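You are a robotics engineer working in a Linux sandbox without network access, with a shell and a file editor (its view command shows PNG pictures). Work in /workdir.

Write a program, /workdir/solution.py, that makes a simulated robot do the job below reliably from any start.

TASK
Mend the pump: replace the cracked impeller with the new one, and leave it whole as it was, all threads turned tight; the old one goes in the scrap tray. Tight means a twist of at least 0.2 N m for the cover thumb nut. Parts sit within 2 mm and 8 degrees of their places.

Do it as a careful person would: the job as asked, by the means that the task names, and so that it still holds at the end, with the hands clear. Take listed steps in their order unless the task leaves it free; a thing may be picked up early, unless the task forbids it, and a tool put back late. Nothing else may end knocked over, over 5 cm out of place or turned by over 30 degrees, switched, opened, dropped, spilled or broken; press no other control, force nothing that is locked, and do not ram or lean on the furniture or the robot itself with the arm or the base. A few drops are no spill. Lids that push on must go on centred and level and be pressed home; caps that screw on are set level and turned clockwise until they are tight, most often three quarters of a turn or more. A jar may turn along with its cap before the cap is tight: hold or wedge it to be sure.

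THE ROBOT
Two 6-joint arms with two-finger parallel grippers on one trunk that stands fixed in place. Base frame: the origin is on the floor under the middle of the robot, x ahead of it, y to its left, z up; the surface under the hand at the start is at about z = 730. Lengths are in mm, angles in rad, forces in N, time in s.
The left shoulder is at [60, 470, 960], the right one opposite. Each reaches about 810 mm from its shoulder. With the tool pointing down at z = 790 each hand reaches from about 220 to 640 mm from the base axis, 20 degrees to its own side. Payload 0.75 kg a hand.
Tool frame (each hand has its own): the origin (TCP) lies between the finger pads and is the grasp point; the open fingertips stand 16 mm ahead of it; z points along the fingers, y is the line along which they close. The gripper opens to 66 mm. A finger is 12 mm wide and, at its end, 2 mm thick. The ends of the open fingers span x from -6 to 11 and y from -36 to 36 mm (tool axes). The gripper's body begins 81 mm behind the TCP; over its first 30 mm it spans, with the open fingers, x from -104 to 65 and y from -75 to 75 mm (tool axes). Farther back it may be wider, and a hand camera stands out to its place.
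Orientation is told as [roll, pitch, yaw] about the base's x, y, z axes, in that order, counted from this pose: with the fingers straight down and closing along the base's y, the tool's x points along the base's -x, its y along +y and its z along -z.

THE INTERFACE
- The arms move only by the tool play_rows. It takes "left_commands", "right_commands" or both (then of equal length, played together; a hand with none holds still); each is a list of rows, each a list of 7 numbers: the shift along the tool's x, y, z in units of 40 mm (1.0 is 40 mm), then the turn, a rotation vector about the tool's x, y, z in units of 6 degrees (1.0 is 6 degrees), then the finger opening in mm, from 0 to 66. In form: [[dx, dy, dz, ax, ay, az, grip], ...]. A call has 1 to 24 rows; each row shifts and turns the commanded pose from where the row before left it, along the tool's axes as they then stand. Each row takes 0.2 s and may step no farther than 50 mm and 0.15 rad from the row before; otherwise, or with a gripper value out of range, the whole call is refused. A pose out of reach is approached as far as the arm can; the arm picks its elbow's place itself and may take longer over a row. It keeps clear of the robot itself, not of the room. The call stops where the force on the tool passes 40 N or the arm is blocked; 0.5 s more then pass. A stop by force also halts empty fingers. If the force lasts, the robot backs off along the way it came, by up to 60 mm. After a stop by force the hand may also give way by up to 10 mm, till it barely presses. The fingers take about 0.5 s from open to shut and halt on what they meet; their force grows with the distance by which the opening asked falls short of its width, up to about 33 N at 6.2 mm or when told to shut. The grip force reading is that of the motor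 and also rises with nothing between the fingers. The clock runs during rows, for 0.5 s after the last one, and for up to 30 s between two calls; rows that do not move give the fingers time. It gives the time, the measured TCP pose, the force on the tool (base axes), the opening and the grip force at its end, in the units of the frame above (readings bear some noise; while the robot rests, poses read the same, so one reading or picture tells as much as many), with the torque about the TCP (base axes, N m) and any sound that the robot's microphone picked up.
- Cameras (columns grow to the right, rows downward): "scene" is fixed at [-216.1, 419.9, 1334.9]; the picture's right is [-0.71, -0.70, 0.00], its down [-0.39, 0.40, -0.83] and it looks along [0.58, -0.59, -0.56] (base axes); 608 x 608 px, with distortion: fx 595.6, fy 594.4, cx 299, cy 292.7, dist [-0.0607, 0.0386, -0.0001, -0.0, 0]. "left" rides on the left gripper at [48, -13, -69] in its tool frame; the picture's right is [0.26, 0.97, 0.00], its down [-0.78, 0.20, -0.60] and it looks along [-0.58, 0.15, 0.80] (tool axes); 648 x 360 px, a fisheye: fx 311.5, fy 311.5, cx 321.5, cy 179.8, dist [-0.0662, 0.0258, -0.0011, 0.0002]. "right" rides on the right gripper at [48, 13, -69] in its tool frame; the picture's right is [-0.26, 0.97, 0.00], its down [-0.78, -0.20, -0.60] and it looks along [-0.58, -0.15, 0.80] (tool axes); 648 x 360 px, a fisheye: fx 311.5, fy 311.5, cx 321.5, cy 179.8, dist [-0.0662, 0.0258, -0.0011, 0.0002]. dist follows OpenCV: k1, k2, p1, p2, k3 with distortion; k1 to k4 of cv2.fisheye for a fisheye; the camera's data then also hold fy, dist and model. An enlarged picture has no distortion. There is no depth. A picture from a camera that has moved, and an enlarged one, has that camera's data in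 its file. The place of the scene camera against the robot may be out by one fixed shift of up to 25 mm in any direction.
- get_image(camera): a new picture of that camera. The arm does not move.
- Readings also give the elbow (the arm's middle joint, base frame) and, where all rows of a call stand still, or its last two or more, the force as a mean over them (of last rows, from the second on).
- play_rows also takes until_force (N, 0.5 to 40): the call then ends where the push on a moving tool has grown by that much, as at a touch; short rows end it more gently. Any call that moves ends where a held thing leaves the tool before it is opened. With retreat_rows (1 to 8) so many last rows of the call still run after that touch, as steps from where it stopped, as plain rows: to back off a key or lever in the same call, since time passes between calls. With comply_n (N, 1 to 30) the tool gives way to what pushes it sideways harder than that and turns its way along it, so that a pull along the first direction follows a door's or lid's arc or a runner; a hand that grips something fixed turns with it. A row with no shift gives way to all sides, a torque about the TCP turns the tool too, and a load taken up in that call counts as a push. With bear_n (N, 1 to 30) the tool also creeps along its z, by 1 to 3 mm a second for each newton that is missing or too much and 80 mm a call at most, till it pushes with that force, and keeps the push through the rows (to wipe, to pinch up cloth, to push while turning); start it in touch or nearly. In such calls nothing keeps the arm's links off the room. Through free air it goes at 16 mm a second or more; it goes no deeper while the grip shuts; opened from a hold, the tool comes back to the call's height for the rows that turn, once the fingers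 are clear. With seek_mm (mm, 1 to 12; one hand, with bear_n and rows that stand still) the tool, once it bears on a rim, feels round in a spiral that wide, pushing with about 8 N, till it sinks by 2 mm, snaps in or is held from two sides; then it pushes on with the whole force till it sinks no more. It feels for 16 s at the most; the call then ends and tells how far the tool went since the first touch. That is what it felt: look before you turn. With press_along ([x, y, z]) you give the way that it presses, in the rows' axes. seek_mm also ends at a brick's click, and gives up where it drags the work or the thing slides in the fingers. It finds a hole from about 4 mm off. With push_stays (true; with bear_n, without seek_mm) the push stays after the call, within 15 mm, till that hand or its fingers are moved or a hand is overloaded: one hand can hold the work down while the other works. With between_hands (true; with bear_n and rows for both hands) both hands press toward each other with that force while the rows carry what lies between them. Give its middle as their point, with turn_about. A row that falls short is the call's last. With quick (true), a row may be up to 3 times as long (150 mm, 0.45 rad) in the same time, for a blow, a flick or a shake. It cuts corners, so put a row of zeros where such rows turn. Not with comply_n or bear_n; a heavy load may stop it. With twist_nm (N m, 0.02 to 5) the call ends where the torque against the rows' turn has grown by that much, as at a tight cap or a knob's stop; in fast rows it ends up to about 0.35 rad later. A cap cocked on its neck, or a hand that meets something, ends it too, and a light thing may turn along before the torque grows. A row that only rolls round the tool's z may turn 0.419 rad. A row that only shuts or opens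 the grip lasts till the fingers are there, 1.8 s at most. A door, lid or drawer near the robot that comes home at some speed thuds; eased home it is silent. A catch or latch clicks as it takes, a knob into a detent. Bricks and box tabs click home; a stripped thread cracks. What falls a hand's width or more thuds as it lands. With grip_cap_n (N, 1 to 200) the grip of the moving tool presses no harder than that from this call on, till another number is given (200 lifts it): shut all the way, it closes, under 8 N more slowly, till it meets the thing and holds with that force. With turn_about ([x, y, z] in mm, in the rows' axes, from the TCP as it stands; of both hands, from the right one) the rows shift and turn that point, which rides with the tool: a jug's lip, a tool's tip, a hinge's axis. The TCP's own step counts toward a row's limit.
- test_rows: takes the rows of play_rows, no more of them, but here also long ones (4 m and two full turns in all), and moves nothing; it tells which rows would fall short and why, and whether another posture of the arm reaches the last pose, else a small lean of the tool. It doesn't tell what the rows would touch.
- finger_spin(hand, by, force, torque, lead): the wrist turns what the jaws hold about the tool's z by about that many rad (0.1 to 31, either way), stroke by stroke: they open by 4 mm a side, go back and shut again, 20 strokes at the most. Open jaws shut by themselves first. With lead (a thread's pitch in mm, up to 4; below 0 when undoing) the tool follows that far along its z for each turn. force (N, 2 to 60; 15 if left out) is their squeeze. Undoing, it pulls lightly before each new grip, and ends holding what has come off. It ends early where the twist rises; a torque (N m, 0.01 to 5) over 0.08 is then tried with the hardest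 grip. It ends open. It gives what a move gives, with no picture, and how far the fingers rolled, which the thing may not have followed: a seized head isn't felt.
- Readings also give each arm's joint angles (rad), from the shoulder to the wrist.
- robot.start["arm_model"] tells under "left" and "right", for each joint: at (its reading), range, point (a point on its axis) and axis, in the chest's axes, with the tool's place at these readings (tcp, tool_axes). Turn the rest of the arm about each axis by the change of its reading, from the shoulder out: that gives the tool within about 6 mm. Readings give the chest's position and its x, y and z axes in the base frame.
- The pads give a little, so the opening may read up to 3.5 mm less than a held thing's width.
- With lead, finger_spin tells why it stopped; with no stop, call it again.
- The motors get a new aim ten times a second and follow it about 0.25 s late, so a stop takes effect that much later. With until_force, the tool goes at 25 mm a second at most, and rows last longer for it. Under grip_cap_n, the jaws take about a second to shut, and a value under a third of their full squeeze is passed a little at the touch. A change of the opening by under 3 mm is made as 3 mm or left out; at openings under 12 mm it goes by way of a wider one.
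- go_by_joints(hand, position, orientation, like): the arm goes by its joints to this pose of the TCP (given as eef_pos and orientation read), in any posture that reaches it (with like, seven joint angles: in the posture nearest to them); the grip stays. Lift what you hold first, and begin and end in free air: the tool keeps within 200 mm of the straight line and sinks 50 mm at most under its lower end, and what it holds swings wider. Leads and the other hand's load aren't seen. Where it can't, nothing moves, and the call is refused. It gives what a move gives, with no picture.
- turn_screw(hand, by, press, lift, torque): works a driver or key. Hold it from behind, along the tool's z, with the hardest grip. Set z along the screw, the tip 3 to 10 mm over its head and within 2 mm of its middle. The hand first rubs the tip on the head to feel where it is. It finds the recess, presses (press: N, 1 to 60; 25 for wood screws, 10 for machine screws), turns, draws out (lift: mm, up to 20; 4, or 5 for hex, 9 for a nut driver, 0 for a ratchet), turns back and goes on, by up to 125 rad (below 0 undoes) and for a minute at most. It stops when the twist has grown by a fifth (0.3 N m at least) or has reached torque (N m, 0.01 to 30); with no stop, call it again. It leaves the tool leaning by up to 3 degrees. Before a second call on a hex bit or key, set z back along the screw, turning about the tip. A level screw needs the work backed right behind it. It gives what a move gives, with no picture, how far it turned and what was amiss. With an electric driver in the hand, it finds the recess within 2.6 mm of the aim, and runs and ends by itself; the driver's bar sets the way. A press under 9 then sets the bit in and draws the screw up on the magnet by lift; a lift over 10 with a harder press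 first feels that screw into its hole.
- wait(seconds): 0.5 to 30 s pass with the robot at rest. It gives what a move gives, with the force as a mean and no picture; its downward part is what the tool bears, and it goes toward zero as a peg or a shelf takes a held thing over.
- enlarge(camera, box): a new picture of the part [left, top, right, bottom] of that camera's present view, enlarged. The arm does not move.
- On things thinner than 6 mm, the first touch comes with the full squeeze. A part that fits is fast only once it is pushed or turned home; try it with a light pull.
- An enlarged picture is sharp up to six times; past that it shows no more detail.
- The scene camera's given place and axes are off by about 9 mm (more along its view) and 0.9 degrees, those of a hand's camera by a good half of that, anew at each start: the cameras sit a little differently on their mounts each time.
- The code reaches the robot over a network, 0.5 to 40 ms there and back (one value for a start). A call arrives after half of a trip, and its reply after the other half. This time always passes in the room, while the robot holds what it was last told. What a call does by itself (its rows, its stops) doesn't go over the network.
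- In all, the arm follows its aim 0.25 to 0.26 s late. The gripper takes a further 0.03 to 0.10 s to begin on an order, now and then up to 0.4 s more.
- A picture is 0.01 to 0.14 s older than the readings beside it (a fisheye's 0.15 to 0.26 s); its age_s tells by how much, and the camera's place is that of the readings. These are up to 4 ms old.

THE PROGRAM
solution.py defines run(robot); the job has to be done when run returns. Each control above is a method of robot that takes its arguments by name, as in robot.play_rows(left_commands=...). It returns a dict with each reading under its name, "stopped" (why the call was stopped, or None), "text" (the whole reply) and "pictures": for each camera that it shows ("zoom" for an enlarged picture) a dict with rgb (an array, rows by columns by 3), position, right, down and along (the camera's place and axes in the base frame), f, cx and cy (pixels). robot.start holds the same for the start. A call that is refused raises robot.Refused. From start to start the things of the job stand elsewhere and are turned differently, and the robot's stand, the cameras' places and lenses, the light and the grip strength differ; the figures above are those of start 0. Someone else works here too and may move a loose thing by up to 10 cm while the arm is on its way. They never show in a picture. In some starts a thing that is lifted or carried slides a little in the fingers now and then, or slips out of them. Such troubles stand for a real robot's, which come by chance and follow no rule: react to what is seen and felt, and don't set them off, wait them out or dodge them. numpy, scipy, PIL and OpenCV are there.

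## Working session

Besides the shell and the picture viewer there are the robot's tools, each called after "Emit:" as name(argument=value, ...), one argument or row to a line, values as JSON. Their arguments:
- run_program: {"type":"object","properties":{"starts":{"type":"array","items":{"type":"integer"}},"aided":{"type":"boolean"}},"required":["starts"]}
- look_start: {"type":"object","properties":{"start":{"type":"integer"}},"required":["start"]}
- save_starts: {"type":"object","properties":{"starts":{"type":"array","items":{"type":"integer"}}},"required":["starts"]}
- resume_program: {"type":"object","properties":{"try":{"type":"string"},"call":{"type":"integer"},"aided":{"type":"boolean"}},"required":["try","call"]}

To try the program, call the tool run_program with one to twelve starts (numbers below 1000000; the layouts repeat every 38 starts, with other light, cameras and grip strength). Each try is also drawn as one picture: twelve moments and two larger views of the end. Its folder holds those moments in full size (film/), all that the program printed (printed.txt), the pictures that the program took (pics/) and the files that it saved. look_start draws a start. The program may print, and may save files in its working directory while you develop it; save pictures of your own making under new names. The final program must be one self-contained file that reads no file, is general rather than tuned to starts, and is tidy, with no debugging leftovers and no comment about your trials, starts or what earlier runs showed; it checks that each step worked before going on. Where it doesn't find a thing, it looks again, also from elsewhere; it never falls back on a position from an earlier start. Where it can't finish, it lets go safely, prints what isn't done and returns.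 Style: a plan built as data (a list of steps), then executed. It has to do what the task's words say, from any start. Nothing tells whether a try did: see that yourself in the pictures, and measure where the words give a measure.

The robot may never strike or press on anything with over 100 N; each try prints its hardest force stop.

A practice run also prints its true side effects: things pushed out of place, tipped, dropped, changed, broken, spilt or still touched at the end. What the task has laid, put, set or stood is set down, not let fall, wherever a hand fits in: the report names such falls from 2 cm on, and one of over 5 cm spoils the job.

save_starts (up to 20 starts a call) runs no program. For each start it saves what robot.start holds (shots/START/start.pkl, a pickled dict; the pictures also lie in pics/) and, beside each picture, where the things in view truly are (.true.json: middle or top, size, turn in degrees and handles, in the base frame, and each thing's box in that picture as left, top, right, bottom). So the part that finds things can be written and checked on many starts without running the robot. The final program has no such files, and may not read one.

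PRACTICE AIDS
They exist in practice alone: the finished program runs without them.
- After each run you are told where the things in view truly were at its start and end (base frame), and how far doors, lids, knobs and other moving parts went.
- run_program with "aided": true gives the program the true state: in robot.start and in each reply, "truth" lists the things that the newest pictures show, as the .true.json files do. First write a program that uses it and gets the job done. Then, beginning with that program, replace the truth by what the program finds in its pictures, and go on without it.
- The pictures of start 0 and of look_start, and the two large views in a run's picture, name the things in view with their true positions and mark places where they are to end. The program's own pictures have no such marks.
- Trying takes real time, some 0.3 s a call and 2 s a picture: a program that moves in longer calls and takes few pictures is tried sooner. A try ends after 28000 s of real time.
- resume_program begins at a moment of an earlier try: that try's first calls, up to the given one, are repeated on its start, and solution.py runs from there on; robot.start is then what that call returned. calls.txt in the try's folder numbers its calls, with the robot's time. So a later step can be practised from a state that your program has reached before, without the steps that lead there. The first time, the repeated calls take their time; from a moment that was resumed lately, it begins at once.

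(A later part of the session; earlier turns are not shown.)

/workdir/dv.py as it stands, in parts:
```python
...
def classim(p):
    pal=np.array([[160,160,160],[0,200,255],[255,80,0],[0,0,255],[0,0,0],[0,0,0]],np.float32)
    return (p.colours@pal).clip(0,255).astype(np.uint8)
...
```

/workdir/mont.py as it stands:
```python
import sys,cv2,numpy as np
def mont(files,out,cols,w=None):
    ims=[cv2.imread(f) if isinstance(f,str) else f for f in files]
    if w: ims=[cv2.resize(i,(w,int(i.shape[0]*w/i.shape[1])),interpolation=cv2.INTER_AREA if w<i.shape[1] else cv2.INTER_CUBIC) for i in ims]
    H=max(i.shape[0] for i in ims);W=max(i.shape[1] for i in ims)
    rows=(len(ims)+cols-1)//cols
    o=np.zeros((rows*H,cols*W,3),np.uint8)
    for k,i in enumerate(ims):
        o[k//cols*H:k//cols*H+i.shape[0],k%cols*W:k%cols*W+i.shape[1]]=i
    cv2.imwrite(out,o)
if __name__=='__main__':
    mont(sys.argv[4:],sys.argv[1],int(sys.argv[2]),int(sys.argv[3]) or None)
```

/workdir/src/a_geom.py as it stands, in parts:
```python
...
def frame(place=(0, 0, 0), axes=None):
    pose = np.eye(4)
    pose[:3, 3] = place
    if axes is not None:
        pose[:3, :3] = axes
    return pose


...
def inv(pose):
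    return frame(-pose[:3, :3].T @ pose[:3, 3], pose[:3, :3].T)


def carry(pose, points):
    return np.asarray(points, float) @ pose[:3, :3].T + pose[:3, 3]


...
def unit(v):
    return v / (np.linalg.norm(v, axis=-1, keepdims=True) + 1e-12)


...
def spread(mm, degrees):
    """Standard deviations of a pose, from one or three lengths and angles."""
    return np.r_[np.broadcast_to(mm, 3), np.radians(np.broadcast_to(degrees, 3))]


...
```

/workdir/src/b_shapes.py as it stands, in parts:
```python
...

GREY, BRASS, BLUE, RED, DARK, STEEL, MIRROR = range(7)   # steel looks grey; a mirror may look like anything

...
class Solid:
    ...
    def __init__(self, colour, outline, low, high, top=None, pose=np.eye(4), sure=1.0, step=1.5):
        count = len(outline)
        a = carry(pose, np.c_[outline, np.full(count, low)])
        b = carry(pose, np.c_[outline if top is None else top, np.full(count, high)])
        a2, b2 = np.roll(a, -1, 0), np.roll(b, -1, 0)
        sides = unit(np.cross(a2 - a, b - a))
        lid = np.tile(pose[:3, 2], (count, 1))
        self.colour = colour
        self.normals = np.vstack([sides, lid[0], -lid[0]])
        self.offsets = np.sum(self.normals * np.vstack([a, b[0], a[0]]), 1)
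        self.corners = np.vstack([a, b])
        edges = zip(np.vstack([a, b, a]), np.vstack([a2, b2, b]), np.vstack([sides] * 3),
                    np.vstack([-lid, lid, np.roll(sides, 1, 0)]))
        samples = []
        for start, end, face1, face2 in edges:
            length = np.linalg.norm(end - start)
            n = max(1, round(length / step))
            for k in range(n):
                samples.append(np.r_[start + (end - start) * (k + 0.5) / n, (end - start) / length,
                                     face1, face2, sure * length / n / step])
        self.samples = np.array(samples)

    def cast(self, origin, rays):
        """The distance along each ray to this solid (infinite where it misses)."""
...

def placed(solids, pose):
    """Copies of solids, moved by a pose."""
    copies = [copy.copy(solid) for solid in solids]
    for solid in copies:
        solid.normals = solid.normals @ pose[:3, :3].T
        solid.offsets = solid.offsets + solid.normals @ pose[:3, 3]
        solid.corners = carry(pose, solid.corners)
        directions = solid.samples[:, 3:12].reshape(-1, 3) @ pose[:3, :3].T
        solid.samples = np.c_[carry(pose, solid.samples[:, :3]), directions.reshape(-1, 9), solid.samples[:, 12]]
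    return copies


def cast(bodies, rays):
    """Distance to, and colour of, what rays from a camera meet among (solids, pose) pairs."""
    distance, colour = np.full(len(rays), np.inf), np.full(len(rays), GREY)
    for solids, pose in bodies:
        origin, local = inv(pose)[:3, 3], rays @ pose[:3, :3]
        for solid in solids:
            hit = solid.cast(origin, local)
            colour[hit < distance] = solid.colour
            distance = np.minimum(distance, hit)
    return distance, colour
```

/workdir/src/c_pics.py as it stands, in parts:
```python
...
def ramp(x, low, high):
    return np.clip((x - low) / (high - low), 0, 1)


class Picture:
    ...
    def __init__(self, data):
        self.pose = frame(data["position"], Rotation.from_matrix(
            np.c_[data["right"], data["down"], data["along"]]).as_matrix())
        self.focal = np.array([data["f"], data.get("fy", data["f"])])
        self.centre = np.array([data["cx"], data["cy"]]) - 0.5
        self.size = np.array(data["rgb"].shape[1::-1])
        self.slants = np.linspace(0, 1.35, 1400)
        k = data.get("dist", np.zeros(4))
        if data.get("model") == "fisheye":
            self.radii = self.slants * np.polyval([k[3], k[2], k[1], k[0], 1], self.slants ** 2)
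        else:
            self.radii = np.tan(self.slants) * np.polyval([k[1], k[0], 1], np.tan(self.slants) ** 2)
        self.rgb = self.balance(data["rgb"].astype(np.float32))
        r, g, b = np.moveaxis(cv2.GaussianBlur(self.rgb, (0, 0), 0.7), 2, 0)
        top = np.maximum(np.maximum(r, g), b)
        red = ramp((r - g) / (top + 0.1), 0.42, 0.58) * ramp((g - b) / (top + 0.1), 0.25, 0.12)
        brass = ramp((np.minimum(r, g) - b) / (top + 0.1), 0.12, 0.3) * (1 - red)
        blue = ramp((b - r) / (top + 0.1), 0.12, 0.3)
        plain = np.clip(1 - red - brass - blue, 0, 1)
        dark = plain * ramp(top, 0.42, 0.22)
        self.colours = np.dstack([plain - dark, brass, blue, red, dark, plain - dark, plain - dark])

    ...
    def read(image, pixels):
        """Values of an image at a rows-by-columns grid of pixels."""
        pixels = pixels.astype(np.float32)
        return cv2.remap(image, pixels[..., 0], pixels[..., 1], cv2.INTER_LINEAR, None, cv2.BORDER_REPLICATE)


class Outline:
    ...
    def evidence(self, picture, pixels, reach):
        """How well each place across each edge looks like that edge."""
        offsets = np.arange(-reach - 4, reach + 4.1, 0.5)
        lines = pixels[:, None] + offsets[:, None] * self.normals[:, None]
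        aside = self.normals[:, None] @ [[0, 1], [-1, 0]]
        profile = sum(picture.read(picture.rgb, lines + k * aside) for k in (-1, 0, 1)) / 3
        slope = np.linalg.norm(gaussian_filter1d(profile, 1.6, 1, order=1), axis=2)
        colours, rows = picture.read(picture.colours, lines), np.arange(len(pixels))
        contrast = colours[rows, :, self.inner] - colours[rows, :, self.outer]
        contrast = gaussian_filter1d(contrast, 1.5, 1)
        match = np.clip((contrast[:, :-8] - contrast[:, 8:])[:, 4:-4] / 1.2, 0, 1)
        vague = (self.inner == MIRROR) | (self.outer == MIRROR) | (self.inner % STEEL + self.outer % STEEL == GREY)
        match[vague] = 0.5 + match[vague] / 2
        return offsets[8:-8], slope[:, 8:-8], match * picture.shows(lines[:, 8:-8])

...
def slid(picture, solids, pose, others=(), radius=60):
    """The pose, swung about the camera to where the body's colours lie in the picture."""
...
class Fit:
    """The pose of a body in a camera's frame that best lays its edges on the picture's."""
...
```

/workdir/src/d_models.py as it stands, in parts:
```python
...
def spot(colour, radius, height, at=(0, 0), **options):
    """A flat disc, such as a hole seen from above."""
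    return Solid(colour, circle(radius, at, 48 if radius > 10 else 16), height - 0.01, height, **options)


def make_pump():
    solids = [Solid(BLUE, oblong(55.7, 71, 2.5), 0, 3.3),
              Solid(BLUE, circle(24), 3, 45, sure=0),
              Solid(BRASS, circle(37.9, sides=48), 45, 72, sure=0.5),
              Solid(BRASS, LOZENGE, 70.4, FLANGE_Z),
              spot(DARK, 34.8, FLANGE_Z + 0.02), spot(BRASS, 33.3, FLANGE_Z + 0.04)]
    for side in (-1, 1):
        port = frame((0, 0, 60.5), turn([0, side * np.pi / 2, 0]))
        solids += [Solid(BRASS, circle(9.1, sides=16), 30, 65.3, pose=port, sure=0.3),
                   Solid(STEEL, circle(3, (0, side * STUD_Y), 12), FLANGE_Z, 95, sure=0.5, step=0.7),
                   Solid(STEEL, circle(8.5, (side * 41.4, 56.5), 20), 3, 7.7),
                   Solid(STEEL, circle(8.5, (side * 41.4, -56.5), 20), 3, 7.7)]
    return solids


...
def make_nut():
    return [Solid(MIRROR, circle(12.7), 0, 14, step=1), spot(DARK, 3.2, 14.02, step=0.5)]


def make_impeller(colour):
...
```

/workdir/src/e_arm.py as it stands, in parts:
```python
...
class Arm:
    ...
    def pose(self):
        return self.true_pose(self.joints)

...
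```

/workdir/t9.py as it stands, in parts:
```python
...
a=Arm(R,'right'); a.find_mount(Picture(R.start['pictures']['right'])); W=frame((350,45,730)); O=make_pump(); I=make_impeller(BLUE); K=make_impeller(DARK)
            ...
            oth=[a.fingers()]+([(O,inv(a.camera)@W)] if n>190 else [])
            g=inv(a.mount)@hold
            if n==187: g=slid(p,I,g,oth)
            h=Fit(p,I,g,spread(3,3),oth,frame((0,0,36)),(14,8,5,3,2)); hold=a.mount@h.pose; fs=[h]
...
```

View /workdir/v/a.png

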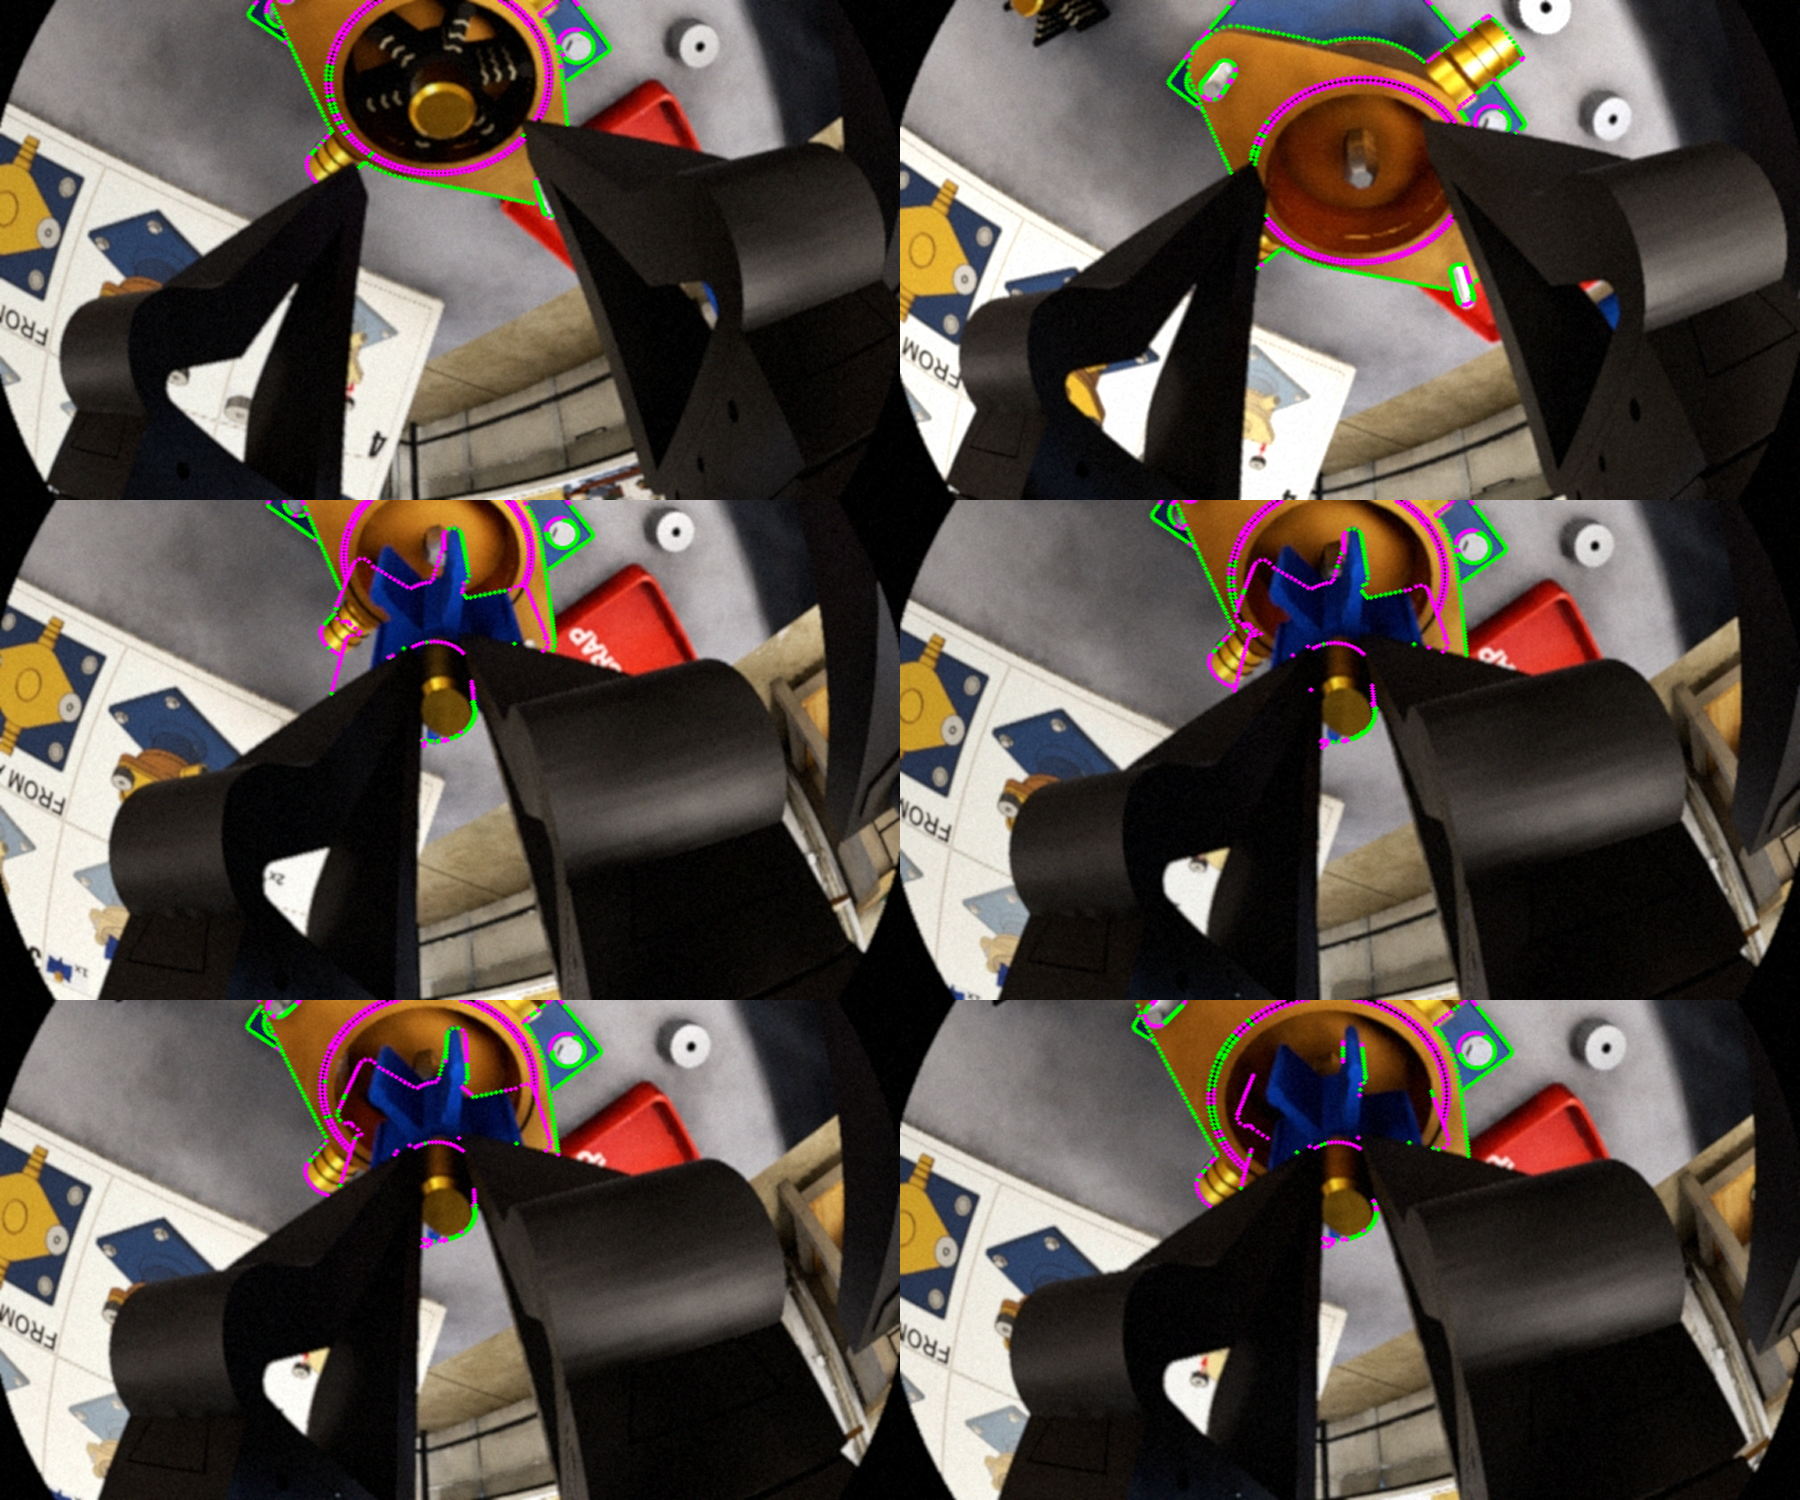

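```bash
cd /workdir && python3 - <<'E'
s=open('src/b_shapes.py').read()
old=s[s.index("def placed("):s.index("def cast(bodies")]
new='''def placed(solids, pose):
    """Copies of solids, moved (or squashed) by a matrix."""
    copies, back = [copy.copy(solid) for solid in solids], np.linalg.inv(pose)[:3, :3]
    for solid in copies:
        points, ways, face1, face2, sure = np.split(solid.samples, [3, 6, 9, 12], 1)
        solid.samples = np.c_[carry(pose, points), ways @ pose[:3, :3].T, unit(face1 @ back), unit(face2 @ back), sure]
        solid.normals = solid.normals @ back
        solid.offsets = solid.offsets + solid.normals @ pose[:3, 3]
    return copies


'''
s=s.replace(old,new).replace("        self.corners = np.vstack([a, b])\n","")
s=s.replace("GREY, BRASS, BLUE, RED, DARK, STEEL, MIRROR = range(7)   # steel looks grey; a mirror may look like anything",
"# Steel looks grey, a mirror may look like anything, and shade is darker than what is round it.\nGREY, BRASS, BLUE, RED, DARK, STEEL, MIRROR, SHADE = range(8)")
open('src/b_shapes.py','w').write(s)
s=open('src/c_pics.py').read()
s=s.replace("        self.colours = np.dstack([plain - dark, brass, blue, red, dark, plain - dark, plain - dark])",
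"        shade = ramp(top / (cv2.dilate(top, np.ones((11, 11))) + 0.01), 0.9, 0.5)\n        self.colours = np.dstack([plain - dark, brass, blue, red, dark, plain - dark, plain - dark, shade])")
s=s.replace("""        vague = (self.inner == MIRROR) | (self.outer == MIRROR) | (self.inner % STEEL + self.outer % STEEL == GREY)
""","""        low, high = np.minimum(self.inner, self.outer), np.maximum(self.inner, self.outer)
        vague = (high == MIRROR) | ((high == STEEL) & (low == GREY))
""")
open('src/c_pics.py','w').write(s)
s=open('src/d_models.py').read()
s=s.replace("spot(DARK, 34.8","spot(SHADE, 34.8").replace("spot(DARK, 3.2","spot(SHADE, 3.2")
open('src/d_models.py','w').write(s)
s=open('dv.py').read()
s=s.replace("[0,0,0],[0,0,0]],np.float32)","[0,0,0],[0,0,0],[0,0,0],[0,0,0]],np.float32)")
open('dv.py','w').write(s)
s=open('t9.py').read()
s=s.replace("            g=inv(a.mount)@hold\n","""            g=inv(a.mount)@hold; yv=hold[1,:3].copy(); yv[2]=0; yv=unit(yv)
            for q in((.62,.66,.74,.78,.7) if n==187 else(.7,)):
                I=placed(make_impeller(BLUE),frame(axes=np.eye(3)-(1-q)*np.outer(yv,yv)))
                if n==187: h=Fit(p,I,slid(p,I,g,oth),spread(3,3),oth,frame((0,0,36)),(14,8,5,3,2)); print(q,h.support)
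""")
open('t9.py','w').write(s)
E
python3 t9.py
```

```text
126 0.92 702 1.77
129 0.93 742 0.31
132 0.9 689 0.29
135 0.89 671 0.31
138 0.93 453 0.26
161 0.93 555 0.15
164 0.88 588 0.13
167 0.89 598 0.15
170 0.9 641 0.14
0.62 0.5180427112878572
0.66 0.646634270566262
0.74 0.6014443749252829
0.78 0.4396100877304592
0.7 0.7858862430194125
187 [np.float64(0.79)] hold [ 5.6   0.81 46.44] foot [ -77.12 -244.86   41.77] rot [  -1.53    2.6  -142.44] centre [ -76.45 -245.44   63.75] [274.0, -204.0, 793.0] 128.0 2 2.19
191 [np.float64(0.75), np.float64(0.91)] hold [ 5.77  0.79 46.38] foot [  1.44   2.18 114.09] rot [  -2.14    1.25 -119.82] centre [  2.22   2.18 136.08] [354.0, 46.0, 867.0] 151.0 1 0.39
193 [np.float64(0.73), np.float64(0.92)] hold [ 5.99  0.77 46.11] foot [ 1.47  2.77 91.69] rot [  -1.99    1.31 -119.52] centre [  2.23   2.73 113.68] [354.0, 45.0, 844.0] 151.0 1 0.38
199 [np.float64(0.74), np.float64(0.91)] hold [ 5.88  0.58 46.08] foot [-2.63  2.95 91.11] rot [  -1.89    1.01 -120.46] centre [ -1.95   2.97 113.1 ] [350.0, 46.0, 844.0] 150.0 1 0.39
207 [np.float64(0.74), np.float64(0.92)] hold [ 6.91  0.27 45.79] foot [-0.71  3.93 76.77] rot [  -1.38    0.36 -119.92] centre [-0.27  4.05 98.77] [352.0, 47.0, 830.0] 150.0 0 0.38
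```

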